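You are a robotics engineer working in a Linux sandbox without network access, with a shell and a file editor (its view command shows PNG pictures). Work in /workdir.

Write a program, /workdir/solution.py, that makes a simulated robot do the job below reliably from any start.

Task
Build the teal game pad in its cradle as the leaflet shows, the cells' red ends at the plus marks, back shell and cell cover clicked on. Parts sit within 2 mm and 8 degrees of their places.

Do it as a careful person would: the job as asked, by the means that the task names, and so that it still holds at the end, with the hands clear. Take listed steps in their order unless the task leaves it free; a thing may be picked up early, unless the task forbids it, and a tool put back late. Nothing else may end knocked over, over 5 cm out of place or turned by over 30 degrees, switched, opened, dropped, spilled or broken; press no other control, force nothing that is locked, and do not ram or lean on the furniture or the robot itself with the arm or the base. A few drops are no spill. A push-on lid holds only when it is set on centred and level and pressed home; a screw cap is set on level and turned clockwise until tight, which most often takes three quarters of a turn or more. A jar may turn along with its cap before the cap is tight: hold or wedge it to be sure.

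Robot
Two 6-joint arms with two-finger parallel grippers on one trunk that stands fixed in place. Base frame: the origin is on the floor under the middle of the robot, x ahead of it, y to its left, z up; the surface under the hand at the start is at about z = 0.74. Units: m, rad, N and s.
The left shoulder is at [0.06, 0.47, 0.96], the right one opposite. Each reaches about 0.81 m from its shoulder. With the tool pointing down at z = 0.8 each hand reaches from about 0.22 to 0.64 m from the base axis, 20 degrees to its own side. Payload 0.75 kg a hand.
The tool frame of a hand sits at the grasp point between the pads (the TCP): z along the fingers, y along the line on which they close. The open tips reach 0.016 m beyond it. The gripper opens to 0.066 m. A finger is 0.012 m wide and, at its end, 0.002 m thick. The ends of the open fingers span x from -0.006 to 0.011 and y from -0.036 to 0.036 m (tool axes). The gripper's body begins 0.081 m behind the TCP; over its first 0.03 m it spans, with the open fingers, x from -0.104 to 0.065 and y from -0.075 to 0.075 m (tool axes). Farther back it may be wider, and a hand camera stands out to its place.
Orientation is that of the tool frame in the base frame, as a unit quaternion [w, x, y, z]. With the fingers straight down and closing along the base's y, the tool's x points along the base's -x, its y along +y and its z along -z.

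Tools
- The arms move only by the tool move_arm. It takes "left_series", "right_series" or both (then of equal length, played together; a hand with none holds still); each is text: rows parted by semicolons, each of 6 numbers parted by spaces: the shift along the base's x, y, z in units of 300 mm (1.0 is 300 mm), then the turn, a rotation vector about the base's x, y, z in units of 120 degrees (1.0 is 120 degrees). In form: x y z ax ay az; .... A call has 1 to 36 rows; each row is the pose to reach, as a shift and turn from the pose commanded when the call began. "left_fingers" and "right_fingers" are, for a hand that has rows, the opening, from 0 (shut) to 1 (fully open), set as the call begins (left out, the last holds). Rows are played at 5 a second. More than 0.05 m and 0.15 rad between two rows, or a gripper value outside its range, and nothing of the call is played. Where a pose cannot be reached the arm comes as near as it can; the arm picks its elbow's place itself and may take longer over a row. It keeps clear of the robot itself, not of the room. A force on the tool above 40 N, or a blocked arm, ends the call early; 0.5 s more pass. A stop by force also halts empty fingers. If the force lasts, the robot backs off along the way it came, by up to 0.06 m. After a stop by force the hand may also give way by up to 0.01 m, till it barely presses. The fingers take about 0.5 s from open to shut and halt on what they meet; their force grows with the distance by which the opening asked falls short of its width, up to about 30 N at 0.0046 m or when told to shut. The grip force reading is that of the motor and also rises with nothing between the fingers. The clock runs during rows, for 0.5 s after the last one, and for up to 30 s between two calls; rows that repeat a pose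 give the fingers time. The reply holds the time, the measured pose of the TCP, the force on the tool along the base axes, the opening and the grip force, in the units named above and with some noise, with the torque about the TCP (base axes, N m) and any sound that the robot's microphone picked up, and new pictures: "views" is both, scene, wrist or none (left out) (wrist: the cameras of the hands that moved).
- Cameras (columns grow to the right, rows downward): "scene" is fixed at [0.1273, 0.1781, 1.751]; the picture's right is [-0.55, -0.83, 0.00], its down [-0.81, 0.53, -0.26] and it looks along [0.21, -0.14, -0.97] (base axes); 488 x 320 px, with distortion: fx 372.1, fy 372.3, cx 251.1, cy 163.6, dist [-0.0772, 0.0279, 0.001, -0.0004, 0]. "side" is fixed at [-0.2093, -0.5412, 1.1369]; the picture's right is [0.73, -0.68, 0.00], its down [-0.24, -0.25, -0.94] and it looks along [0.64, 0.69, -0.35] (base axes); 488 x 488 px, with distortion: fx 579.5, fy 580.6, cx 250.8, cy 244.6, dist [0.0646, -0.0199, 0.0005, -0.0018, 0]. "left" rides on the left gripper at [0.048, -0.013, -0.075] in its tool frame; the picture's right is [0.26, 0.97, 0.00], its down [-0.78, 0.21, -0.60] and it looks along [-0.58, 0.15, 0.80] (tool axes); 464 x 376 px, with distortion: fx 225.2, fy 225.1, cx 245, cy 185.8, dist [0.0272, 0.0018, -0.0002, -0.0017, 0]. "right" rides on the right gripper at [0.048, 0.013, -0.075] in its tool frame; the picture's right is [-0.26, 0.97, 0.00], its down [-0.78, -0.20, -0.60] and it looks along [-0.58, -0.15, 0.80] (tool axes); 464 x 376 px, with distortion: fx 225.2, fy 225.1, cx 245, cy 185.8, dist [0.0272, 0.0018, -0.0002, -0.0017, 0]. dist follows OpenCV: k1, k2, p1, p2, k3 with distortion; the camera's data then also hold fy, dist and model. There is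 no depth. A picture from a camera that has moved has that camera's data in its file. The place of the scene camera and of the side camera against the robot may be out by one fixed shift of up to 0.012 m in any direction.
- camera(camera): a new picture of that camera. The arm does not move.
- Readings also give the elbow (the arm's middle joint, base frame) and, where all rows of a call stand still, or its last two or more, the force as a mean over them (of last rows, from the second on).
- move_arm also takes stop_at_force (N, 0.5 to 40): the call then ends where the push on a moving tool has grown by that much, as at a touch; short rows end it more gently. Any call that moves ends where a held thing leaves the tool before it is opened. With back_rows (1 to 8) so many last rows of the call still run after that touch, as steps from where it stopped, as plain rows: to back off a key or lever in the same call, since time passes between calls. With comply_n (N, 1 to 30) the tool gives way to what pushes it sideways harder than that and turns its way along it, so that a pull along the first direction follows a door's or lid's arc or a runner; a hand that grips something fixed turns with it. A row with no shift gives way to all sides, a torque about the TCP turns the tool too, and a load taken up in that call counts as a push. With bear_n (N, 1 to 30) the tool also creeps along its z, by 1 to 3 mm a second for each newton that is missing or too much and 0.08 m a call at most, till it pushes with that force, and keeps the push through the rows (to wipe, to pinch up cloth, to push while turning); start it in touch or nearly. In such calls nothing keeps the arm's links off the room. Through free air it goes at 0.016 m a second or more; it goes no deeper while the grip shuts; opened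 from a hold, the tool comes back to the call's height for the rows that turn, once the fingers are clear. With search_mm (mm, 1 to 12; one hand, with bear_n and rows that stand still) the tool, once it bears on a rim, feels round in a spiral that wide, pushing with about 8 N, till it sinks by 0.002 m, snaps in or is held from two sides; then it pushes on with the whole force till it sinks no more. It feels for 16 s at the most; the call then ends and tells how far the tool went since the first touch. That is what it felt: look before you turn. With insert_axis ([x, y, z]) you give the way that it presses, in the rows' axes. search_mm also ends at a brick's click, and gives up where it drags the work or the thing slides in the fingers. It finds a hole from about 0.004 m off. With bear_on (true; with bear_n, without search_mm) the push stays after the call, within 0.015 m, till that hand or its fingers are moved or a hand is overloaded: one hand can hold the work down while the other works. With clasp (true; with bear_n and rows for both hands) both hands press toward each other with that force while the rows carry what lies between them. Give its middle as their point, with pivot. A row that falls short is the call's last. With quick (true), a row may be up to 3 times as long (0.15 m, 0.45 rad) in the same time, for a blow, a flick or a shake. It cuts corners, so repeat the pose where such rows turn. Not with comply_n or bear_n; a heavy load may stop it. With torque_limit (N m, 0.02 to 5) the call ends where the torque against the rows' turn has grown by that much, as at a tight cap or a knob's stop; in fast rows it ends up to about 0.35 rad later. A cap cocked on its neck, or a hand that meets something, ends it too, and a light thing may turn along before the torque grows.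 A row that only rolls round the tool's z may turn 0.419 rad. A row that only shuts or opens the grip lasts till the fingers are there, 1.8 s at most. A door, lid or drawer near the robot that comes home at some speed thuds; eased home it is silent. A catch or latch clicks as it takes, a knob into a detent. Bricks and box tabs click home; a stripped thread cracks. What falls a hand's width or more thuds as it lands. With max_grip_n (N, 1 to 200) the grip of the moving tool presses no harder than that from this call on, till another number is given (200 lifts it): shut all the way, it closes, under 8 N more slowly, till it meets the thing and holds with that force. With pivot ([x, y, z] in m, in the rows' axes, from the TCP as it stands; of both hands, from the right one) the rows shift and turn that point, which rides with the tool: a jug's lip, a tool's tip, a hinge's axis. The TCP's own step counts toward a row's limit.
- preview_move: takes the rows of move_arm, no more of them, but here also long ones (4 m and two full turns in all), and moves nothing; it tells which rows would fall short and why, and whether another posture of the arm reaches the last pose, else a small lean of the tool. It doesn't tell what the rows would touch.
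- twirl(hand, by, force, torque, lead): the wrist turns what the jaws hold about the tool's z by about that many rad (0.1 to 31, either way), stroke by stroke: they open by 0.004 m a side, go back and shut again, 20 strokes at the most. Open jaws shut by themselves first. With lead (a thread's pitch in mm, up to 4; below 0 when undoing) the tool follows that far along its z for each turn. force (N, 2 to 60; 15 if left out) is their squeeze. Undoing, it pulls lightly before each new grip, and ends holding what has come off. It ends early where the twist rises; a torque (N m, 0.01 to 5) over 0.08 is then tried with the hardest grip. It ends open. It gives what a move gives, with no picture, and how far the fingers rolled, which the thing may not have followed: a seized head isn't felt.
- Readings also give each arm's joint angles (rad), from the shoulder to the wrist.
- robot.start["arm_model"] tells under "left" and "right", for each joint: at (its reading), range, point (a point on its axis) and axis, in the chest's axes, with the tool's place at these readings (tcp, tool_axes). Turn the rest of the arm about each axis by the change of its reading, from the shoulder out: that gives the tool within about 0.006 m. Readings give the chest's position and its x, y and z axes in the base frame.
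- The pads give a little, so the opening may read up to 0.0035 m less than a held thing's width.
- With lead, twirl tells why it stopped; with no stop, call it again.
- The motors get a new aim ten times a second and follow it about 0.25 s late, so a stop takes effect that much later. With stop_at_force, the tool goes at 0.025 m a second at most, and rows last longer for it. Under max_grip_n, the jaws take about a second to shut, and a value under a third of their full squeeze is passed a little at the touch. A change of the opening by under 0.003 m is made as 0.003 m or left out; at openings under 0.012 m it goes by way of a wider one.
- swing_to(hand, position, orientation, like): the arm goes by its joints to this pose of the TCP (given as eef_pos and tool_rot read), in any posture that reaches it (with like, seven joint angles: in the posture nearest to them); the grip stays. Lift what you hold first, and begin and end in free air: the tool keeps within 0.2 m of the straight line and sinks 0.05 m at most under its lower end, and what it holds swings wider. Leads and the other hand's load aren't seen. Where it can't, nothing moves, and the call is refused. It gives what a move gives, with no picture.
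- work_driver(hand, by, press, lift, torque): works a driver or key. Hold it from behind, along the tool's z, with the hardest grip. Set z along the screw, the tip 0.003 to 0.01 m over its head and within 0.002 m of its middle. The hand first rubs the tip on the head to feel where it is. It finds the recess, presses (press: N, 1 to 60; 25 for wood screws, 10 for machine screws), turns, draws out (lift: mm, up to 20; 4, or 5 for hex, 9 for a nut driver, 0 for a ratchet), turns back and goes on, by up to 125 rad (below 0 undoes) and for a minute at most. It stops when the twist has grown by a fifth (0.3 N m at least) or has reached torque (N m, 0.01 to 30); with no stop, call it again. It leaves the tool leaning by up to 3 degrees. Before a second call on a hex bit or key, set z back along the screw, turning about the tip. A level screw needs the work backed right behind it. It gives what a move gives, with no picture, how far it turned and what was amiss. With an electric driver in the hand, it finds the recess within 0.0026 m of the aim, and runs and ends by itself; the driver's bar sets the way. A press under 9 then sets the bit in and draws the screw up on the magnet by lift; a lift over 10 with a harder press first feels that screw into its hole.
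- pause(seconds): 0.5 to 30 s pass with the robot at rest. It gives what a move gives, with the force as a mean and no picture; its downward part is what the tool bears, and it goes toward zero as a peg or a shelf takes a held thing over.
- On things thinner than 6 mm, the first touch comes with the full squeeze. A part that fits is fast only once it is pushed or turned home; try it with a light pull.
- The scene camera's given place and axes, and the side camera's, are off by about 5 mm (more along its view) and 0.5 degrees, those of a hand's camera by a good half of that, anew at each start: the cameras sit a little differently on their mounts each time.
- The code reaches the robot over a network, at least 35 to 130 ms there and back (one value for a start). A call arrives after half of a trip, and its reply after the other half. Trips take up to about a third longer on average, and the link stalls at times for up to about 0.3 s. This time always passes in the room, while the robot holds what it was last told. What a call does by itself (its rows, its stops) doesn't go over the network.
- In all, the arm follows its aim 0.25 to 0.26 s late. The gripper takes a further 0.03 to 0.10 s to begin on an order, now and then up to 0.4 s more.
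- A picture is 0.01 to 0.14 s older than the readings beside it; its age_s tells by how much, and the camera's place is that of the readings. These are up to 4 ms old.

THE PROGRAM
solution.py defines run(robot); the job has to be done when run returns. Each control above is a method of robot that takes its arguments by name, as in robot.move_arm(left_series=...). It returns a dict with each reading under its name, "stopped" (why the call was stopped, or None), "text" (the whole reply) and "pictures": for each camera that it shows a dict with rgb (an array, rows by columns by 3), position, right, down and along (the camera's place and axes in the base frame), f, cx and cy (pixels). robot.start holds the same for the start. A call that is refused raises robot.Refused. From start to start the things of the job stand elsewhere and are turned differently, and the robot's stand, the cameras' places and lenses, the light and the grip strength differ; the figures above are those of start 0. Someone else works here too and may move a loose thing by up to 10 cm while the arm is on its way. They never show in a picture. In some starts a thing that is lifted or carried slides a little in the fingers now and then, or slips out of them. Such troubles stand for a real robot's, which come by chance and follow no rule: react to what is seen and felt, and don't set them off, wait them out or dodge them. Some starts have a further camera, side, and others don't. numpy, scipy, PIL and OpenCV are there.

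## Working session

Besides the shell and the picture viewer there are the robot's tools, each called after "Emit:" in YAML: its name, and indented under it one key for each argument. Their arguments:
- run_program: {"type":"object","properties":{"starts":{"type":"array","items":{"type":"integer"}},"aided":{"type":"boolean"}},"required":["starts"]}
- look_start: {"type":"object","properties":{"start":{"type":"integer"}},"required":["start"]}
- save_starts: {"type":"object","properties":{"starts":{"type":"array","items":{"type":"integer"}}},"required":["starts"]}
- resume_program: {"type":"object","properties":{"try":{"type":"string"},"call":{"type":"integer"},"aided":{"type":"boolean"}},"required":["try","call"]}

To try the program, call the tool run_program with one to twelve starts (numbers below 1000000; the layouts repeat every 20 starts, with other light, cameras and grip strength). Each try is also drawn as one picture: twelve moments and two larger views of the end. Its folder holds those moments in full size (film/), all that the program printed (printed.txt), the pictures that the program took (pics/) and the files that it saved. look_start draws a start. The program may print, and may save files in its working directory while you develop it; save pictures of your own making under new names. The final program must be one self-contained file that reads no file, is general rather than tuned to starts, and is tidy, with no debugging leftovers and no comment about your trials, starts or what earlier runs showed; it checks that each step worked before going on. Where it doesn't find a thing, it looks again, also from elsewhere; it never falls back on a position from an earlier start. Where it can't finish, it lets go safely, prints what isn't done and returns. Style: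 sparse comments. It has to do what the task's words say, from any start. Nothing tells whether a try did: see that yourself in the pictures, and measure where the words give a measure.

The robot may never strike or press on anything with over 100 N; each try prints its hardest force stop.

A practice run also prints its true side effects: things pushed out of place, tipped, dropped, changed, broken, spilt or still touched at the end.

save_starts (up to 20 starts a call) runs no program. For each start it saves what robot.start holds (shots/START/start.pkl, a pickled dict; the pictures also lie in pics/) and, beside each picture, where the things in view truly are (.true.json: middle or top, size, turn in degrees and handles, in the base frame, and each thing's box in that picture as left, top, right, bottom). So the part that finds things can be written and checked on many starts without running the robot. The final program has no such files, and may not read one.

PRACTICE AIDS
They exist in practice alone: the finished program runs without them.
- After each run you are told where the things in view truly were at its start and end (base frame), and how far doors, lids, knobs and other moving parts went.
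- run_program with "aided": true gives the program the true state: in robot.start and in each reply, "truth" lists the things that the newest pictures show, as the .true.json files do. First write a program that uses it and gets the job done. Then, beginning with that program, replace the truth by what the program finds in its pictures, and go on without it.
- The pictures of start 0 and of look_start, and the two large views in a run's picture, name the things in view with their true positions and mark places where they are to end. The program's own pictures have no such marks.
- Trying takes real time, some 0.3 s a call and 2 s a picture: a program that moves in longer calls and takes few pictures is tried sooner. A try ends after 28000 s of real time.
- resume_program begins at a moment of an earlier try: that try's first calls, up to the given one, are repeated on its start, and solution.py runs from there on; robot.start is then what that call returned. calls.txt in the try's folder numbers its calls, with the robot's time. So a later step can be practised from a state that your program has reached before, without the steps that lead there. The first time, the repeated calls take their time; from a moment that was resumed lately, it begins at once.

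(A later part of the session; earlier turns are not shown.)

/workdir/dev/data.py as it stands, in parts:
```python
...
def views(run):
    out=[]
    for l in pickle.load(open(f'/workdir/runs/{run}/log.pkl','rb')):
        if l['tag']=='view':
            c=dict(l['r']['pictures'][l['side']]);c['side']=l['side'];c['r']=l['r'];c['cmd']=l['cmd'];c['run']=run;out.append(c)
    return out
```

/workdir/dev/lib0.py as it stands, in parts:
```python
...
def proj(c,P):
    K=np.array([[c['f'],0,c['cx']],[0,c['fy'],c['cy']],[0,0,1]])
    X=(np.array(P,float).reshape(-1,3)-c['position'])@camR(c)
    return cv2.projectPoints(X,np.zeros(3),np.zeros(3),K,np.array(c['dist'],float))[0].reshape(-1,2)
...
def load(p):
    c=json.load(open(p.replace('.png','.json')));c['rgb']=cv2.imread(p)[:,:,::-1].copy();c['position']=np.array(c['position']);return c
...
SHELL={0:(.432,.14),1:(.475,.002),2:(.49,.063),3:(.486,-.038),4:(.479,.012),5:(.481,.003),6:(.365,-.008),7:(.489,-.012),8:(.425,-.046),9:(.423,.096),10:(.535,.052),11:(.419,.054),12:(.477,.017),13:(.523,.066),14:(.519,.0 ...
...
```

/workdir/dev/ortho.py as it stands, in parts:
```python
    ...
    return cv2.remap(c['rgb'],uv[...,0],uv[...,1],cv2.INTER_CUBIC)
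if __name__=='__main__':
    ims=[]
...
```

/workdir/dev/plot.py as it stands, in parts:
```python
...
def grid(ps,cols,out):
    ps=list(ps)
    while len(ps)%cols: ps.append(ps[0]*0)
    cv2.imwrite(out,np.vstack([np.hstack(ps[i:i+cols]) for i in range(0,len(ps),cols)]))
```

View /workdir/tmp/a.png

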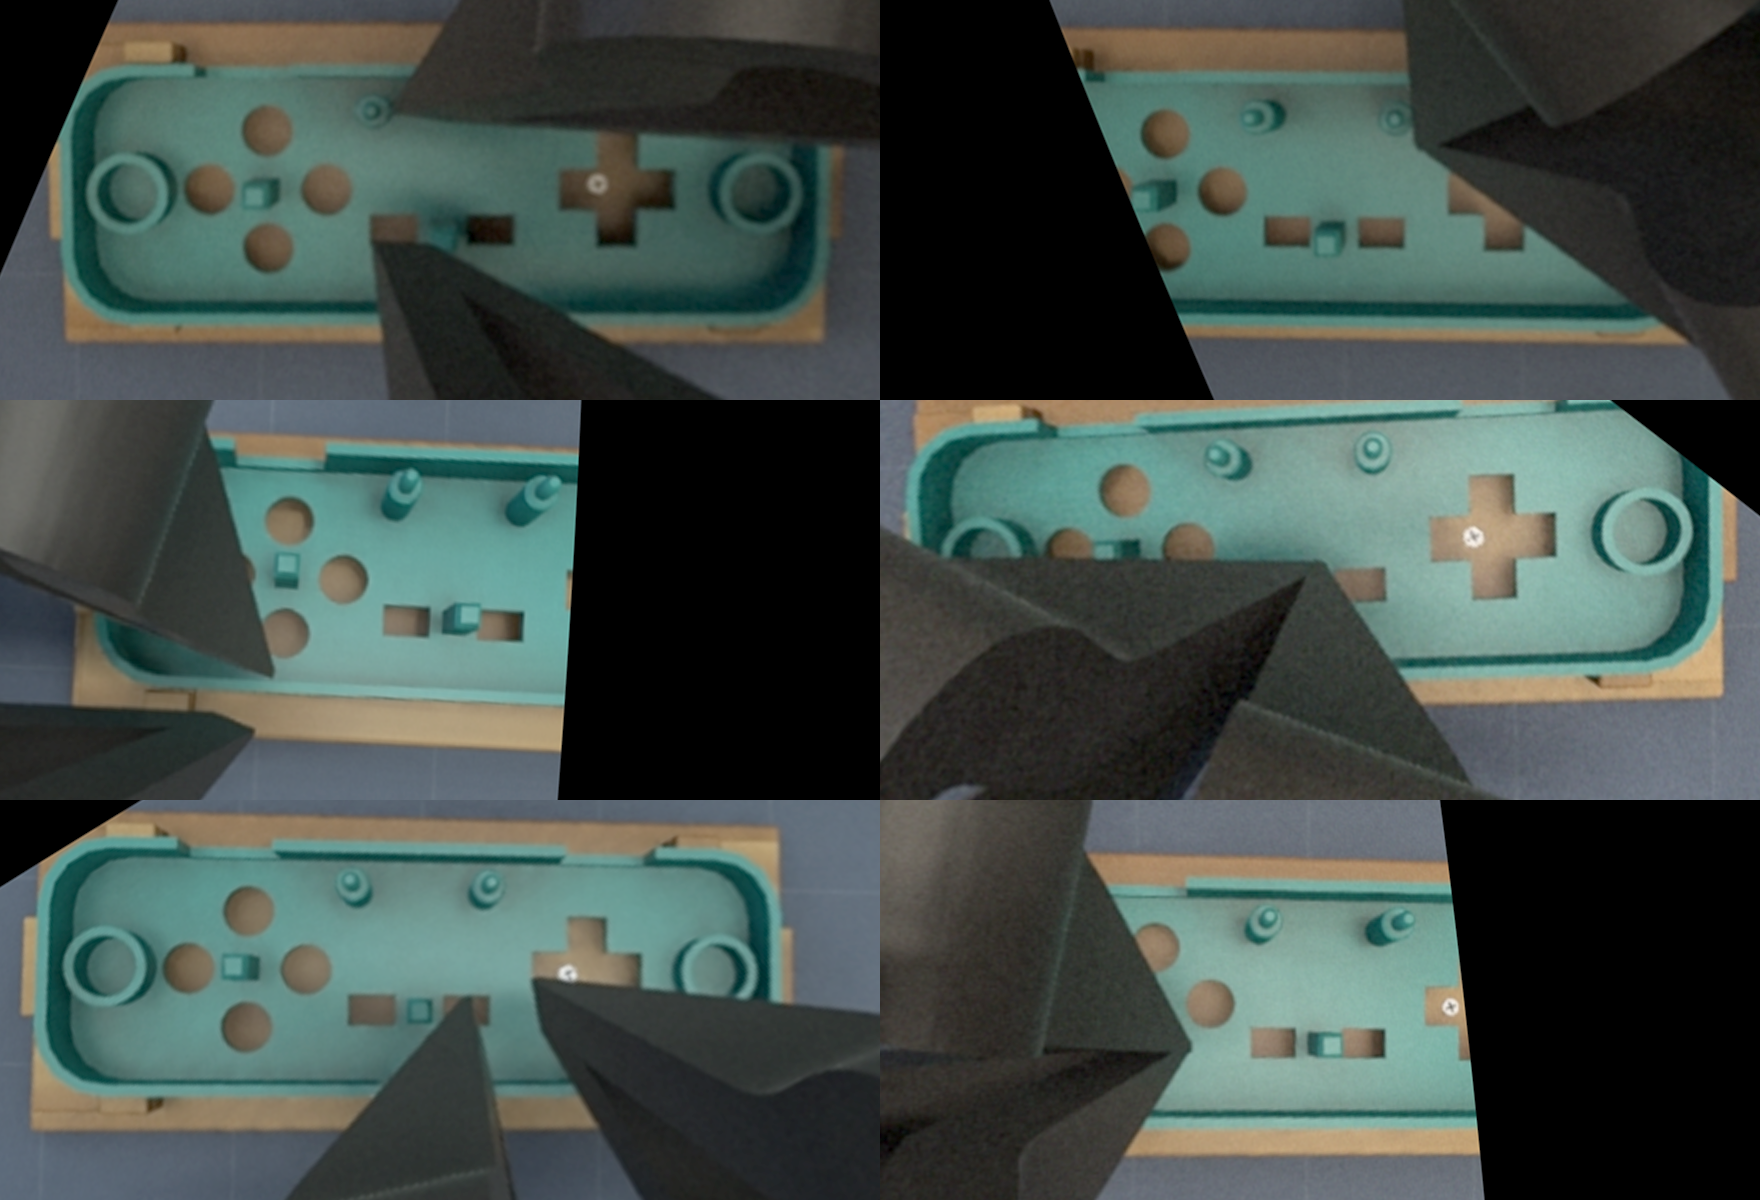

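```bash
mkdir -p /workdir/src; cd /workdir; cat > src/a_geometry.py <<'E'
"""Builds the teal game pad in its cradle. Lengths are in mm, poses are 4x4 matrices."""
import itertools
from dataclasses import dataclass, field

import cv2
import numpy as np
from scipy.spatial.transform import Rotation

X, Y, Z = np.eye(3)
TABLE = 740.0


# ---------------------------------------------------------------- geometry

def unit(v):
    v = np.asarray(v, float)
    return v / np.maximum(np.linalg.norm(v, axis=-1, keepdims=True), 1e-12)


def spin(vector):
    return cv2.Rodrigues(np.asarray(vector, float))[0]


def spin_of(matrix):
    return Rotation.from_matrix(matrix[:3, :3]).as_rotvec()


def pose(at=(0, 0, 0), turn=None):
    T = np.eye(4)
    T[:3, 3] = at
    if turn is not None:
        T[:3, :3] = turn
    return T


def turned(axis, degrees, at=(0, 0, 0)):
    return pose(at, spin(np.asarray(axis, float) * np.radians(degrees)))


def inverse(T):
    return pose(-T[:3, :3].T @ T[:3, 3], T[:3, :3].T)


def carry(T, points):
    return np.asarray(points, float) @ T[:3, :3].T + T[:3, 3]


def nudged(T, step):
    """T shifted by step[:3] and turned about its own origin by step[3:], in the outer frame's axes."""
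    return pose(T[:3, 3] + step[:3], spin(step[3:]) @ T[:3, :3])


def shifted(T, shift):
    return pose(T[:3, 3] + shift, T[:3, :3])


def difference(A, B):
    """The step that nudges B onto A."""
    return np.r_[A[:3, 3] - B[:3, 3], spin_of(A[:3, :3] @ B[:3, :3].T)]


def angle(a, b):
    return np.degrees(np.arccos(np.clip(unit(a) @ unit(b), -1, 1)))


def heading(T):
    return np.degrees(np.arctan2(T[1, 0], T[0, 0]))


def disc(diameter, x=0.0, y=0.0):
    a = np.linspace(0, 2 * np.pi, 32, endpoint=False)
    return np.c_[np.cos(a), np.sin(a)] * diameter / 2 + (x, y)


def rect(length, width, x=0.0, y=0.0, corner=0.0):
    signs = np.array([(1, 1), (-1, 1), (-1, -1), (1, -1)])
    centres = signs * (length / 2 - corner, width / 2 - corner) + (x, y)
    if not corner:
        return centres
    a = np.radians(np.arange(4)[:, None] * 90 + np.linspace(0, 90, 7))
    return (centres[:, None] + corner * np.stack([np.cos(a), np.sin(a)], -1)).reshape(-1, 2)


def plus(length, width, x=0.0, y=0.0):
    arm = np.array([(length, -width), (length, width), (width, width)]) / 2
    return np.vstack([arm @ spin(Z * k * np.pi / 2)[:2, :2].T for k in range(4)]) + (x, y)


@dataclass
class Prism:
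    outline: np.ndarray
    low: float
    high: float
    colour: str
    holes: tuple = ()
    drawn: bool = True


class Shape:
    """A rigid thing as a stack of prisms: its solid, its edges and points on its skin."""
    CELL = 0.2

    def __init__(self, *prisms, spacing=1.0):
        self.prisms, self.spacing = prisms, spacing
        flat = np.vstack([p.outline for p in prisms])
        self.levels = np.unique([(p.low, p.high) for p in prisms])
        self.low = np.r_[flat.min(0), self.levels[0]]
        self.high = np.r_[flat.max(0), self.levels[-1]]
        self.middle = (self.low + self.high) / 2
        self.radius = np.linalg.norm(self.high - self.middle)
        self._fill()
        self._trace()

    def _fill(self):
        size = np.ceil((self.high - self.low)[:2] / self.CELL).astype(int) + 5
        self.grid = np.zeros((len(self.levels) + 1, size[1], size[0]), np.uint8)
        for index, p in enumerate(self.prisms, 1):
            mask = np.zeros(self.grid.shape[1:], np.uint8)
            for ring, value in [(p.outline, 1)] + [(hole, 0) for hole in p.holes]:
                corners = ((ring - self.low[:2]) / self.CELL + 2) * 16
                cv2.fillPoly(mask, [np.round(corners).astype(np.int32)], value, shift=4)
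            first, last = np.searchsorted(self.levels, (p.low, p.high)) + 1
            self.grid[first:last, mask > 0] = index

    def inside(self, points):
        """The number of the prism at each point, or 0."""
        cell = (points[..., :2] - self.low[:2]) / self.CELL + 2.5
        column = np.clip(cell[..., 0].astype(int), 0, self.grid.shape[2] - 1)
        row = np.clip(cell[..., 1].astype(int), 0, self.grid.shape[1] - 1)
        return self.grid[np.searchsorted(self.levels, points[..., 2]), row, column]

    def _along(self, a, b):
        n = max(1, round(np.linalg.norm(b - a) / self.spacing))
        return a + (b - a) * ((np.arange(n) + 0.5) / n)[:, None]

    def _trace(self):
        rows = []

        def add(a, b, first, second, smooth):
            points = self._along(a, b)
            rows.append(np.c_[points, np.tile(np.r_[unit(b - a), first, second, smooth], (len(points), 1))])

        for p in self.prisms:
            for ring in [p.outline] + [hole[::-1] for hole in p.holes] if p.drawn else []:
                after = np.roll(ring, -1, 0)
                outward = np.cross(unit(np.c_[after - ring, np.zeros(len(ring))]), Z)
                for a, b, out, before in zip(ring, after, outward, np.roll(outward, 1, 0)):
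                    add(np.r_[a, p.high], np.r_[b, p.high], Z, out, False)
                    add(np.r_[a, p.low], np.r_[b, p.low], -Z, out, False)
                    if p.high - p.low > 1.5:
                        add(np.r_[a, p.low], np.r_[a, p.high], before, out, before @ out > 0.9)
        rows = np.vstack(rows)
        points, first, second, smooth = rows[:, :3], rows[:, 6:9], rows[:, 9:12], rows[:, 12] > 0
        sides = np.stack([a * first + b * second for a in (1, -1) for b in (1, -1)])
        around = self.inside(points + 0.4 * sides)
        filled = (around > 0).sum(0)
        colours = np.array([''] + [p.colour for p in self.prisms])[around]
        painted = (filled == 2) & np.any([(colours[k] != colours[3]) & (around[k] > 0) for k in range(3)], 0)
        self.kept = np.where(smooth, around[0] == 0, (filled % 2 == 1) | painted)
        free = unit(np.where(smooth[:, None], sides[0], (sides * (around == 0)[..., None]).sum(0)))
        self.all_points = points
        self.points, self.tangents, self.first, self.second, self.smooth, self.free = (
            a[self.kept] for a in (points, rows[:, 3:6], first, second, smooth, free))

    def hides(self, points, eye):
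        """Which points the solid hides from the eye, all in the shape's frame."""
        way = unit(eye - points)
        way = np.where(abs(way) < 1e-9, 1e-9, way)
        spans = (np.stack([self.low, self.high])[:, None] - points) / way
        near, far = np.maximum(spans.min(0).max(1), 0), spans.max(0).min(1)
        hidden = np.zeros(len(points), bool)
        k = np.flatnonzero(far > near)
        if len(k):
            steps = int(np.clip((far - near)[k].max() / 0.6, 2, 70))
            t = near[k, None] + (far - near)[k, None] * np.linspace(0, 1, steps) ** 1.3
            hidden[k] = self.inside(points[k, None] + way[k, None] * t[..., None]).any(1)
        return hidden

    def facing(self, eye):
        """Indices of the edge points that can be seen from the eye."""
        way = eye - self.points
        contour = ((way * self.first).sum(1) > 0) != ((way * self.second).sum(1) > 0)
        k = np.flatnonzero((contour | ~self.smooth) & (abs((unit(way) * self.tangents).sum(1)) < 0.95))
        return k[~self.hides(self.points[k] + 0.45 * self.free[k], eye)]
E
cat > src/c_vision.py <<'E'


# ---------------------------------------------------------------- pictures

class Picture:
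    """One picture of a hand camera, with the camera's pose in the base frame."""

    def __init__(self, shot):
        self.rgb = np.ascontiguousarray(shot['rgb'])
        self.size = np.array(self.rgb.shape[1::-1])
        self.focal = np.array([shot['f'], shot.get('fy', shot['f'])], float)
        self.centre = np.array([shot['cx'], shot['cy']], float)
        self.dist = np.array(shot.get('dist', np.zeros(5)), float)
        u, _, vt = np.linalg.svd(np.array([shot['right'], shot['down'], shot['along']]).T)
        self.read = pose(np.array(shot['position']) * 1000, u @ vt)
        self.pose = self.read.copy()
        self.smooth = cv2.GaussianBlur(self.rgb.astype(np.float32), (0, 0), 0.7)
        self.tones = 12 * np.sqrt(self.smooth + 12)
        self.masked = np.zeros(self.rgb.shape[:2], np.uint8)

    def project(self, points):
        """Pixels of points given in the camera's frame."""
        k1, k2, p1, p2 = self.dist[:4]
        x, y = (np.clip(points[..., k] / np.maximum(points[..., 2], 1), -3, 3) for k in (0, 1))
        r = x * x + y * y
        gain = 1 + r * (k1 + r * k2)
        return np.stack([x * gain + 2 * p1 * x * y + p2 * (r + 2 * x * x),
                         y * gain + 2 * p2 * x * y + p1 * (r + 2 * y * y)], -1) * self.focal + self.centre

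    def pixels(self, points):
        return self.project(carry(inverse(self.pose), points))

    def rays(self, pixels):
        K = np.array([[self.focal[0], 0, self.centre[0]], [0, self.focal[1], self.centre[1]], [0, 0, 1]])
        flat = cv2.undistortPoints(np.asarray(pixels, float).reshape(-1, 1, 2), K, self.dist).reshape(-1, 2)
        return unit(np.c_[flat, np.ones(len(flat))]) @ self.pose[:3, :3].T

    def on_plane(self, pixels, height):
        rays, eye = self.rays(pixels), self.pose[:3, 3]
        return eye + rays * ((height - eye[2]) / np.minimum(rays[:, 2], -0.05))[:, None]

    def clear(self, pixels, margin=3):
        """Which pixels lie in the picture and beside the fingers."""
        inside = ((pixels >= margin) & (pixels < self.size - margin - 1)).all(-1)
        at = np.clip(pixels + 0.5, 0, self.size - 1).astype(int)
        return inside & (self.masked[at[..., 1], at[..., 0]] == 0)


def sample(image, pixels):
    flat = pixels.reshape(-1, pixels.shape[-2], 2).astype(np.float32)
    values = cv2.remap(image, flat, None, cv2.INTER_LINEAR, borderMode=cv2.BORDER_REPLICATE)
    return values.reshape(pixels.shape[:-1] + image.shape[2:])


def visible_edges(picture, shape, T, others=()):
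    """Indices of the shape's edge points that the picture shows; poses are in the camera's frame."""
    k = shape.facing(inverse(T)[:3, 3])
    k = k[picture.clear(picture.project(carry(T, shape.points[k])))]
    for other, U in others:
        back = inverse(U)
        k = k[~other.hides(carry(back @ T, shape.points[k] + 0.45 * shape.free[k]), back[:3, 3])]
    return k


def edge_frames(picture, T, points, tangents):
    """Camera-frame points, their pixels and the edges' normals in the picture."""
    P = carry(T, points)
    uv = picture.project(P)
    along = unit(picture.project(P + 0.1 * tangents @ T[:3, :3].T) - uv)
    return P, uv, along[:, ::-1] * (1, -1)


def nearest_edges(picture, uv, normals, spread):
    """For each pixel the offset along its normal to the likeliest edge, and that edge's strength."""
    reach = np.ceil(2.2 * spread + 1.5)
    t = np.arange(-reach, reach + 0.25, 0.5)
    line = uv[:, None] + normals[:, None] * t[:, None]
    side = normals[:, None, ::-1] * (1, -1)
    profile = sum(sample(picture.tones, line + k * side) for k in (-1.2, 0, 1.2)) / 3
    slope = np.linalg.norm(profile[:, 2:] - profile[:, :-2], axis=2)
    left, mid, right = slope[:, :-2], slope[:, 1:-1], slope[:, 2:]
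    peaks = (mid >= left) & (mid > right) & picture.clear(line[:, 2:-2], 1)
    worth = peaks * mid ** 2 / (mid ** 2 + 6 ** 2) * mid ** 0.3 * np.exp(-0.5 * (t[2:-2] / spread) ** 2)
    rows, best = np.arange(len(uv)), worth.argmax(1)
    a, b, c = left[rows, best], mid[rows, best], right[rows, best]
    offset = t[2:-2][best] + 0.25 * (a - c) / np.minimum(a - 2 * b + c, -1e-6)
    found = worth[rows, best] > 0
    return np.where(found, offset, 0), b * found


def edge_equations(picture, T, points, tangents, spread):
    """Residuals in pixels, their weights, and their derivatives by a nudge of T."""
    P, uv, normals = edge_frames(picture, T, points, tangents)
    offset, strength = nearest_edges(picture, uv, normals, spread)
    across = normals * picture.focal / P[:, 2:]
    by_point = np.c_[across, -(across * P[:, :2]).sum(1) / P[:, 2]]
    weight = strength ** 2 / (strength ** 2 + 5 ** 2)
    return offset, weight, np.c_[by_point, np.cross(P - T[:3, 3], by_point)]
E
cat > dev/eng.py <<'E'
import sys,glob,pickle,json,time
for _f in sorted(glob.glob('/workdir/src/*.py')):
    exec(compile(open(_f).read(),_f,'exec'))
np.set_printoptions(precision=2,suppress=True,linewidth=200)
def getviews(run):
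    out=[]
    for l in pickle.load(open(f'/workdir/runs/{run}/log.pkl','rb')):
        if l['tag']=='view':
            p=Picture(l['r']['pictures'][l['side']]);p.side=l['side'];p.r=l['r'];p.cmd=l['cmd'];p.run=run;p.gap=l['r'][l['side']+'_finger_gap']*1000;out.append(p)
    return out
def loadpic(path):
    c=json.load(open(path.replace('.png','.json')));c['rgb']=cv2.imread(path)[:,:,::-1].copy();return Picture(c)
def draw(p,items,s=3,box=None,gam=0.7,col=(0,0,255),rot=True):
    im=(255*(p.rgb[:,:,::-1]/255.)**gam).astype(np.uint8)
    x0,y0,x1,y1=[int(v) for v in box] if box is not None else (0,0,*p.size)
    M=np.array([[s,0,-s*x0+(s-1)/2],[0,s,-s*y0+(s-1)/2]],float)
    im=cv2.warpAffine(im,M,(int((x1-x0)*s),int((y1-y0)*s)),flags=cv2.INTER_CUBIC)
    for it in items:
        if isinstance(it,tuple):
            sh,T=it[:2];k=visible_edges(p,sh,T,it[2] if len(it)>2 else ());uv=p.project(carry(T,sh.points[k]))
        else: uv=it
        for u in uv@M[:,:2].T+M[:,2]:
            if 0<=u[0]<im.shape[1]-1 and 0<=u[1]<im.shape[0]-1: im[int(u[1]+.5),int(u[0]+.5)]=col
    return im[::-1,::-1].copy() if rot else im
def tile(ims,cols,out='/workdir/tmp/a.png'):
    H=max(i.shape[0] for i in ims);W=max(i.shape[1] for i in ims)
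    ims=[cv2.copyMakeBorder(i,0,H-i.shape[0],0,W-i.shape[1],0) for i in ims]
    while len(ims)%cols: ims.append(ims[0]*0)
    cv2.imwrite(out,np.vstack([np.hstack(ims[i:i+cols]) for i in range(0,len(ims),cols)]))
def label(im,t): cv2.putText(im,str(t),(3,14),0,0.5,(0,255,255),1);return im
def darkmask(p):
    s=cv2.GaussianBlur(p.rgb.astype(np.float32),(0,0),1.2);mx=s.max(2);mn=s.min(2)
    m=((mx<np.percentile(mx,90)*0.5)&(mx-mn<0.3*mx+4)).astype(np.uint8)
    m=cv2.morphologyEx(m,cv2.MORPH_OPEN,np.ones((7,7)));p.masked=cv2.dilate(m,np.ones((7,7)))
def simplefit(p,sh,T,spreads=(5,3,2,1.3,1,0.8),others=(),sig=(30,30,30,.2,.2,.2)):
    T0=T;I=np.diag(1/np.array(sig,float)**2)
    for sp in spreads:
        k=visible_edges(p,sh,T,others)
        if len(k)<8: return T,0,0
        for it in range(3):
            r,w,J=edge_equations(p,T,sh.points[k],sh.tangents[k],sp)
            d=np.zeros(6);e=difference(T0,T)
            for _ in range(3):
                W=w/(1+((r-J@d)/(0.6*sp))**2)**2
                d=np.linalg.solve(J.T@(J*W[:,None])+I,J.T@(W*r)+I@e)
            T=nudged(T,d)
    return T,float((w*(abs(r)<0.7)).mean()),len(k)
E
cat > dev/shellfit.py <<'E'
exec(open('/workdir/dev/eng.py').read())
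from lib0 import SHELL
PAR=dict(L=176,W=58,cr=16,wall=2.2,H=11,fl=2,kx=42.5,ks=14.3,kd=12.2,cx=42.5,cl=28,cw=9.5,mx=11.7,my=-10,ml=11.2,mw=7.5,rx=73,ro=19.5,ri=15,rh=6,px=15.5,py=18.5,pd=7,ph=14,qd=3.5,qh=19,sq=6,sh=13,sh2=13,nx=45,nl=22,nh=5,ky=0,ry=0)
def mk(p):
    g=type('P',(),p)
    out=rect(g.L,g.W,corner=g.cr);inn=rect(g.L-2*g.wall,g.W-2*g.wall,corner=g.cr-g.wall)
    holes=[disc(g.kd,-g.kx+a*g.ks,g.ky+b*g.ks) for a,b in ((1,0),(0,1),(-1,0),(0,-1))]+[plus(g.cl,g.cw,g.cx,g.ky)]+[rect(g.ml,g.mw,s*g.mx,g.my) for s in (1,-1)]
    a,b=g.nx+g.nl/2,g.nx-g.nl/2;yo,yi=g.W/2,g.W/2-g.wall
    ro,ri=np.roll(out,-7,0),np.roll(inn,-7,0)
    C=np.vstack([[(-a,yo)],ro,[(a,yo),(a,yi)],ri[::-1],[(-a,yi)]])
    P=[Prism(out,-g.fl,0,'teal',holes),Prism(out,0,g.nh,'teal',[inn]),Prism(C,g.nh,g.H,'teal'),Prism(rect(2*b,g.wall,0,(yo+yi)/2),g.nh,g.H,'teal')]
    for s in (1,-1):
        P+=[Prism(disc(g.ro,s*g.rx,g.ry),0,g.rh,'teal',[disc(g.ri,s*g.rx,g.ry)]),Prism(disc(g.pd,s*g.px,g.py),0,g.ph,'teal'),Prism(disc(g.qd,s*g.px,g.py),g.ph,g.qh,'teal')]
    P+=[Prism(rect(g.sq,g.sq,-g.kx,g.ky),0,g.sh,'teal'),Prism(rect(g.sq,g.sq,0,g.my),0,g.sh2,'teal')]
    return Shape(*P,spacing=1.5)
def teal(p):
    s=p.smooth;r,g,b=s[...,0],s[...,1],s[...,2]
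    return (np.minimum(g-r,g*1.15-b)/(g+10)>0.13)
def coarse(p,sh,T):
    # image-space search on the floor holes + rim
    gx=cv2.Sobel(p.tones,cv2.CV_32F,1,0)/8;gy=cv2.Sobel(p.tones,cv2.CV_32F,0,1)/8
    maps=[]
    for a in np.arange(8)*np.pi/8:
        m=np.linalg.norm(gx*np.cos(a)+gy*np.sin(a),axis=2);o=np.linalg.norm(gx*np.sin(a)-gy*np.cos(a),axis=2)
        m=np.maximum(m-o,0);m=m/(m+4);m=cv2.dilate(m,np.ones((3,3)));m[p.masked>0]=0.2;maps.append(np.pad(m,60,constant_values=0.2))
    maps=np.array(maps);best=(-1,)
    D=np.stack(np.meshgrid(np.arange(-40,41,2),np.arange(-40,41,2)),-1).reshape(-1,2)
    for yaw in (-4,-2,0,2,4):
      for dz in (-6,0,6):
        U=shifted(T@turned(Z,yaw),unit(T[:3,3])*dz);k=visible_edges(p,sh,U)[::3]
        P,uv,n=edge_frames(p,U,sh.points[k],sh.tangents[k]);o=np.round(np.arctan2(n[:,1],n[:,0])/np.pi*8).astype(int)%8
        at=np.round(uv).astype(int)[None]+D[:,None]+60
        sc=maps[o[None],at[...,1],at[...,0]].mean(1);i=sc.argmax()
        if sc[i]>best[0]:
            c=P.mean(0);c2=c+np.r_[D[i]/p.focal*c[2],0];best=(sc[i],pose(turn=spin(np.cross(unit(c),unit(c2))))@U)
    return best[1]
if __name__=='__main__':
    sh=mk(PAR);res=[];ims=[]
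    for s in (6,8,10,11):
        for i,p in enumerate(getviews(f'007_start{s}')):
            darkmask(p)
            T=inverse(p.pose)@turned(Z,-90,(SHELL[s][0]*1000,SHELL[s][1]*1000,753))
            T=coarse(p,sh,T);T,sc,n=simplefit(p,sh,T);res.append((s,i,T,sc,n))
            W=p.pose@T;print(s,i,round(sc,2),n,W[:3,3],np.degrees(spin_of(W@turned(Z,90)))) if i%7==0 else 0
            if s==11 and i in (3,26): ims.append(draw(p,[(sh,T)],2.1))
    pickle.dump(res,open('/workdir/tmp/shellposes.pkl','wb'));tile(ims,2)
    print(np.sort([r[3] for r in res]))
E
cd dev; time python3 shellfit.py
```

```text
6 0 0.64 1518 [372.78  -5.3  751.18] [ 0.53  0.19 -3.06]
6 7 0.71 1185 [373.71 -10.57 752.4 ] [ 0.21 -0.28 -2.88]
6 14 0.6 1375 [375.05  -7.17 756.15] [-3.45  0.47  3.5 ]
6 21 0.45 807 [367.4   -1.28 753.15] [-2.97 -3.78  3.98]
8 0 0.65 1454 [429.5  -45.13 757.26] [2.82 0.97 1.53]
8 7 0.51 1687 [434.02 -47.79 754.06] [ 2.89 -2.29  1.26]
8 14 0.46 1585 [423.25 -58.17 751.83] [-0.67  3.63 -0.13]
8 21 0.6 1173 [424.83 -60.62 754.32] [-1.19 -0.08 -0.29]
10 0 0.6 1809 [529.75  42.32 764.61] [-1.41  1.15  1.89]
10 7 0.15 1256 [537.79  47.58 746.42] [-1.84  5.23  1.87]
10 14 0.58 1669 [525.88  50.12 760.97] [-1.85 -1.69  2.42]
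10 21 0.27 814 [523.04  51.76 755.71] [-2.06  6.42  2.72]
11 0 0.59 1322 [425.55  57.53 754.91] [ 2.07  4.45 -1.49]
11 7 0.63 1005 [425.33  52.43 757.36] [-0.97  3.13 -2.48]
11 14 0.48 1656 [427.56  53.17 757.86] [-0.44  0.38  0.38]
11 21 0.45 891 [417.52  52.3  757.25] [ 1.3  -3.7   1.08]
[0.15 0.25 0.26 0.27 0.36 0.36 0.37 0.38 0.39 0.4  0.4  0.4  0.4  0.4  0.42 0.43 0.43 0.45 0.45 0.45 0.45 0.46 0.46 0.46 0.47 0.47 0.47 0.47 0.47 0.47 0.48 0.48 0.48 0.48 0.49 0.49 0.49 0.5  0.5
 0.5  0.5  0.5  0.5  0.51 0.51 0.51 0.51 0.52 0.52 0.53 0.53 0.53 0.53 0.53 0.53 0.54 0.54 0.54 0.54 0.55 0.55 0.56 0.56 0.56 0.56 0.56 0.56 0.57 0.57 0.57 0.57 0.57 0.57 0.57 0.57 0.58 0.58 0.58
 0.58 0.58 0.58 0.59 0.59 0.59 0.59 0.6  0.6  0.6  0.6  0.6  0.6  0.61 0.61 0.61 0.61 0.62 0.62 0.62 0.63 0.63 0.63 0.63 0.63 0.64 0.64 0.65 0.65 0.66 0.68 0.68 0.71 0.76]
real	0m52.963s
user	0m51.463s
sys	0m1.364s
```

View /workdir/tmp/a.png

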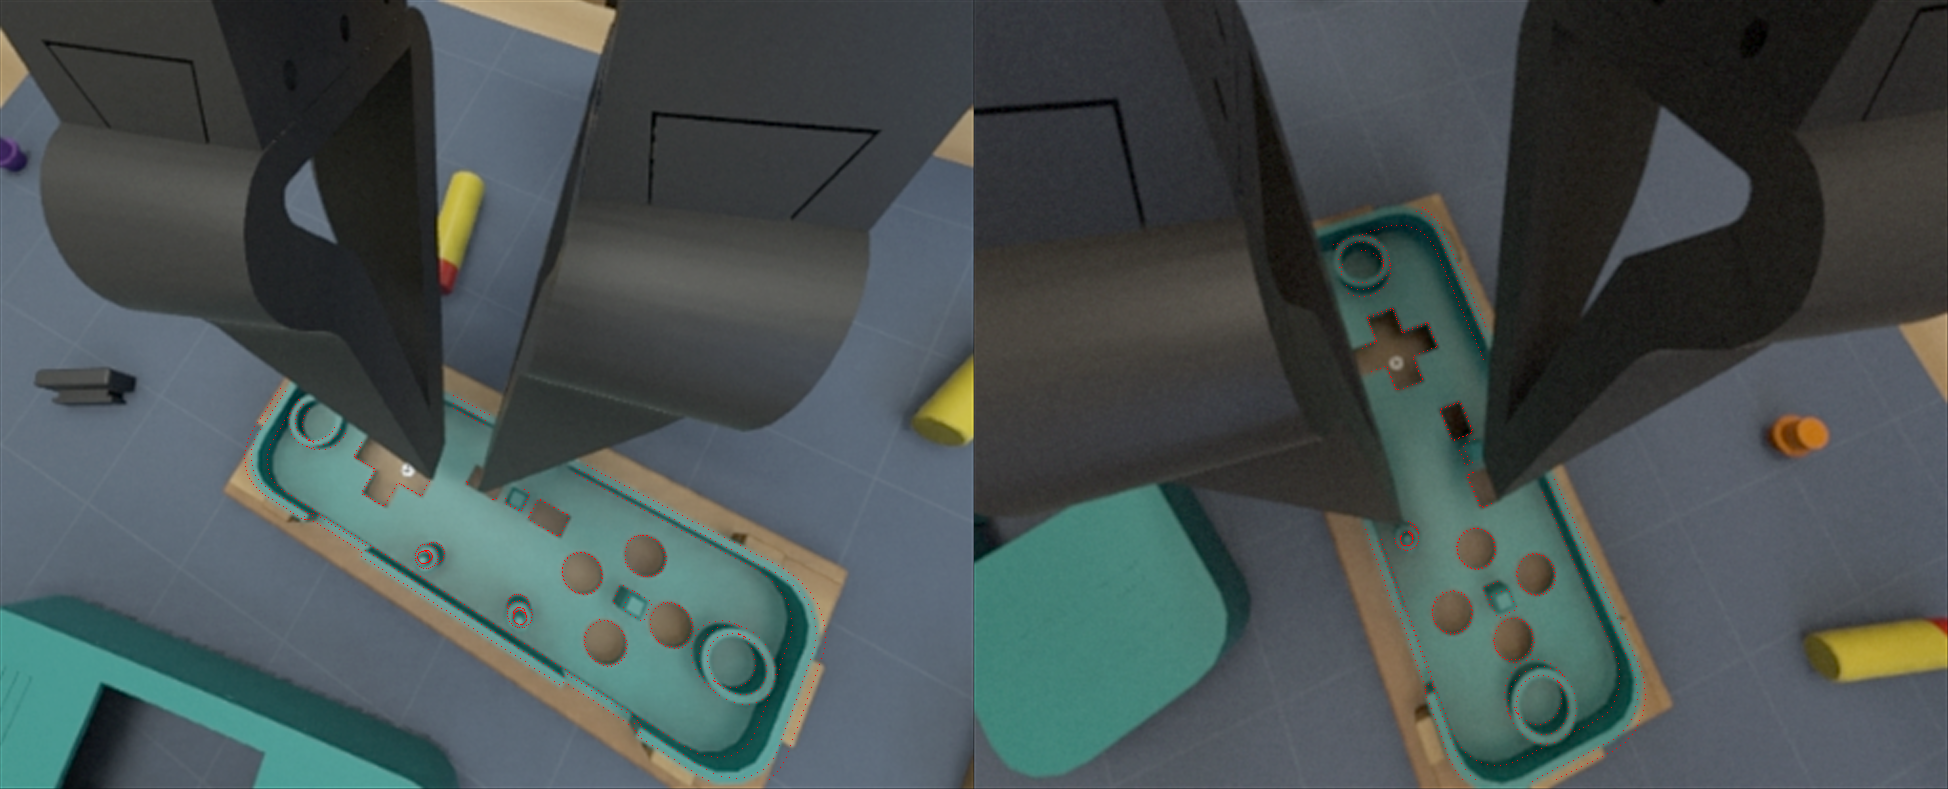

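```bash
cd /workdir/dev; cat >> eng.py <<'E'
_Shape=Shape
_memo={'rec':None,'play':None}
def _along(self,a,b):
    if _memo['play'] is not None: n=next(_memo['play'])
    else:
        n=max(1,round(np.linalg.norm(b-a)/self.spacing))
        if _memo['rec'] is not None: _memo['rec'].append(n)
    return a+(b-a)*((np.arange(n)+0.5)/n)[:,None]
Shape._along=_along
def parjac(mk,par,free):
    _memo['rec']=[];sh=mk(par);cnt=_memo['rec'];_memo['rec']=None;D=[]
    for f in free:
        q=dict(par);q[f]+=0.004;_memo['play']=iter(cnt);s2=mk(q);_memo['play']=None
        D.append((s2.all_points-sh.all_points)[sh.kept]/0.004)
    return sh,np.stack(D,-1) if D else np.zeros(sh.points.shape+(0,))
def fitpar(mk,par,free,obs,spreads,verbose=True,sig=1.0):
    """obs: list of [picture,T,(prior mean T, info 6x6) or None, others]"""
    par=dict(par)
    for sp in spreads:
        sh,D=parjac(mk,par,free);n=len(free);H=np.eye(n)/sig**2*30;g=np.zeros(n);keep=[];scs=[]
        for o in obs:
            p,T=o[0],o[1];k=visible_edges(p,sh,T,o[3] if len(o)>3 else ())
            if len(k)<10: keep.append(None);continue
            r,w,J=edge_equations(p,T,sh.points[k],sh.tangents[k],sp)
            Jp=np.einsum('ni,nik->nk',J[:,:3]@T[:3,:3],D[k]);W=w/(1+(r/(0.7*sp))**2)**2
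            A=J.T@(J*W[:,None])+np.diag([.01]*3+[30]*3);b=J.T@(W*r)
            if len(o)>2 and o[2] is not None: A=A+o[2][1];b=b+o[2][1]@difference(o[2][0],T)
            B=J.T@(Jp*W[:,None]);Ai=np.linalg.inv(A)
            H+=Jp.T@(Jp*W[:,None])-B.T@Ai@B;g+=Jp.T@(W*r)-B.T@Ai@b;keep.append((Ai,b,B));scs.append((w*(abs(r)<.6)).mean())
        d=np.linalg.solve(H,g)
        for f,x in zip(free,d): par[f]=round(float(par[f]+x),3)
        for o,kp in zip(obs,keep):
            if kp: o[1]=nudged(o[1],kp[0]@(kp[1]-kp[2]@d))
        if verbose: print(sp,round(np.mean(scs),3),round(abs(d).max(),2) if n else 0,end=' | ')
    print('\n',par);print('sd',{f:round(float(x),2) for f,x in zip(free,np.sqrt(np.diag(np.linalg.inv(H))))})
    return par
E
cat > t1.py <<'E'
exec(open('shellfit.py').read().split("if __name__")[0])
res=pickle.load(open('../tmp/shellposes.pkl','rb'))
V={s:getviews(f'007_start{s}') for s in (6,8,10,11)}
obs=[]
for s,i,T,sc,n in res:
    if sc>0.44: darkmask(V[s][i]);obs.append([V[s][i],T])
obs=obs[::2]
free=[k for k in PAR if k not in ('L',)]
par=fitpar(mk,PAR,free,obs,[3,3,3,3,2,2,2,2,1.5,1.5,1,1,1,.8,.8])
sh=mk(par);pickle.dump(par,open('../tmp/shellpar.pkl','wb'))
obs.sort(key=lambda o:np.linalg.norm(o[1][:3,3]))
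ims=[]
for o in obs[:2]:
    c=o[0].project(o[1][:3,3]);ims.append(draw(o[0],[(sh,o[1])],3.3,(c[0]-150,c[1]-100,c[0]+150,c[1]+100)))
tile(ims,2)
E
time python3 t1.py
```

```text
3 0.482 1.3 | 3 0.58 1.11 | 3 0.527 0.54 | 3 0.584 0.52 | 2 0.577 0.57 | 2 0.65 0.35 | 2 0.684 0.36 | 2 0.674 0.29 | 1.5 0.719 0.27 | 1.5 0.691 0.25 | 1 0.741 0.22 | 1 0.701 0.18 | 1 0.754 0.19 | 0.8 0.704 0.14 | 0.8 0.766 0.14 | 
 {'L': 176, 'W': 60.136, 'cr': 16.474, 'wall': 2.67, 'H': 10.676, 'fl': 0.31, 'kx': 42.926, 'ks': 14.462, 'kd': 12.373, 'cx': 42.9, 'cl': 28.552, 'cw': 10.24, 'mx': 11.942, 'my': -9.994, 'ml': 11.731, 'mw': 7.685, 'rx': 74.462, 'ro': 19.005, 'ri': 14.404, 'rh': 6.786, 'px': 15.995, 'py': 19.467, 'pd': 7.651, 'ph': 13.351, 'qd': 3.898, 'qh': 18.095, 'sq': 5.967, 'sh': 11.43, 'sh2': 11.522, 'nx': 45.934, 'nl': 22.134, 'nh': 2.013, 'ky': 0.005, 'ry': -0.004}
sd {'W': 0.02, 'cr': 0.05, 'wall': 0.01, 'H': 0.03, 'fl': 0.03, 'kx': 0.02, 'ks': 0.01, 'kd': 0.02, 'cx': 0.02, 'cl': 0.03, 'cw': 0.03, 'mx': 0.02, 'my': 0.01, 'ml': 0.04, 'mw': 0.03, 'rx': 0.02, 'ro': 0.03, 'ri': 0.03, 'rh': 0.04, 'px': 0.01, 'py': 0.02, 'pd': 0.03, 'ph': 0.05, 'qd': 0.02, 'qh': 0.07, 'sq': 0.03, 'sh': 0.08, 'sh2': 0.1, 'nx': 0.03, 'nl': 0.06, 'nh': 0.06, 'ky': 0.01, 'ry': 0.02}
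real	0m35.277s
user	0m41.700s
sys	0m0.640s
```

View /workdir/tmp/a.png

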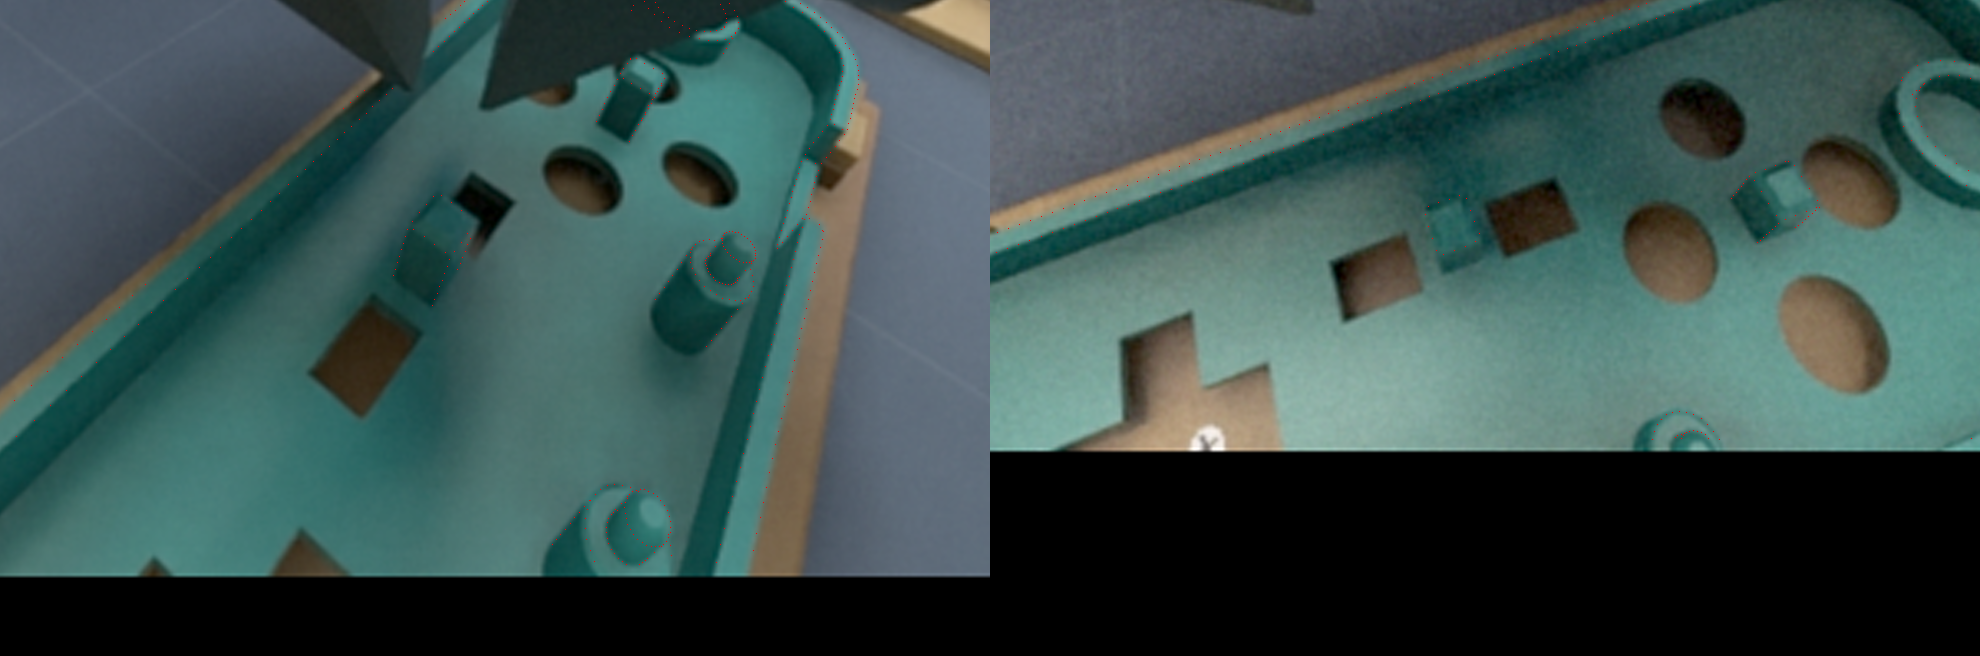

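```bash
cd /workdir/dev; python3 - <<'E'
s=open('eng.py').read()
s=s.replace("im[int(u[1]+.5),int(u[0]+.5)]=col","im[int(u[1]):int(u[1])+2,int(u[0]):int(u[0])+2]=col")
open('eng.py','w').write(s)
s=open('t1.py').read()
s=s.replace("free=[k for k in PAR if k not in ('L',)]","PAR=pickle.load(open('../tmp/shellpar.pkl','rb'));PAR.update(fl=2,nh=4)\nfree=[k for k in PAR if k not in ('L','fl','ky','ry')]").replace("[3,3,3,3,2,2,2,2,1.5,1.5,1,1,1,.8,.8]","[3,3,2,2,2,1.5,1.5,1,1,1,.8,.8,.8]")
s=s.replace("    c=o[0].project(o[1][:3,3]);ims.append(draw(o[0],[(sh,o[1])],3.3,(c[0]-150,c[1]-100,c[0]+150,c[1]+100)))","    ims.append(draw(o[0],[(sh,o[1])],3.3,(90,0,390,180)))").replace("obs[:2]","obs[0:8:2]")
open('t1.py','w').write(s)
E
time python3 t1.py
```

```text
3 0.289 0.68 | 3 0.51 0.74 | 2 0.614 0.8 | 2 0.671 0.51 | 2 0.692 0.16 | 1.5 0.705 0.11 | 1.5 0.709 0.08 | 1 0.713 0.07 | 1 0.718 0.08 | 1 0.72 0.08 | 0.8 0.722 0.08 | 0.8 0.723 0.09 | 0.8 0.724 0.09 | 
 {'L': 176, 'W': 60.135, 'cr': 16.471, 'wall': 2.668, 'H': 10.477, 'fl': 2, 'kx': 42.942, 'ks': 14.465, 'kd': 12.444, 'cx': 42.902, 'cl': 28.657, 'cw': 10.324, 'mx': 11.958, 'my': -10.019, 'ml': 11.749, 'mw': 7.771, 'rx': 74.488, 'ro': 18.997, 'ri': 14.384, 'rh': 6.589, 'px': 16.029, 'py': 19.493, 'pd': 7.639, 'ph': 12.829, 'qd': 3.642, 'qh': 18.831, 'sq': 5.973, 'sh': 11.285, 'sh2': 11.295, 'nx': 45.951, 'nl': 22.177, 'nh': 1.818, 'ky': 0.005, 'ry': -0.004}
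sd {'W': 0.02, 'cr': 0.05, 'wall': 0.01, 'H': 0.02, 'kx': 0.02, 'ks': 0.01, 'kd': 0.02, 'cx': 0.02, 'cl': 0.04, 'cw': 0.03, 'mx': 0.02, 'my': 0.02, 'ml': 0.04, 'mw': 0.03, 'rx': 0.02, 'ro': 0.03, 'ri': 0.03, 'rh': 0.04, 'px': 0.02, 'py': 0.02, 'pd': 0.03, 'ph': 0.06, 'qd': 0.03, 'qh': 0.07, 'sq': 0.03, 'sh': 0.08, 'sh2': 0.1, 'nx': 0.03, 'nl': 0.06, 'nh': 0.06}
real	0m34.017s
user	0m40.363s
sys	0m0.599s
```

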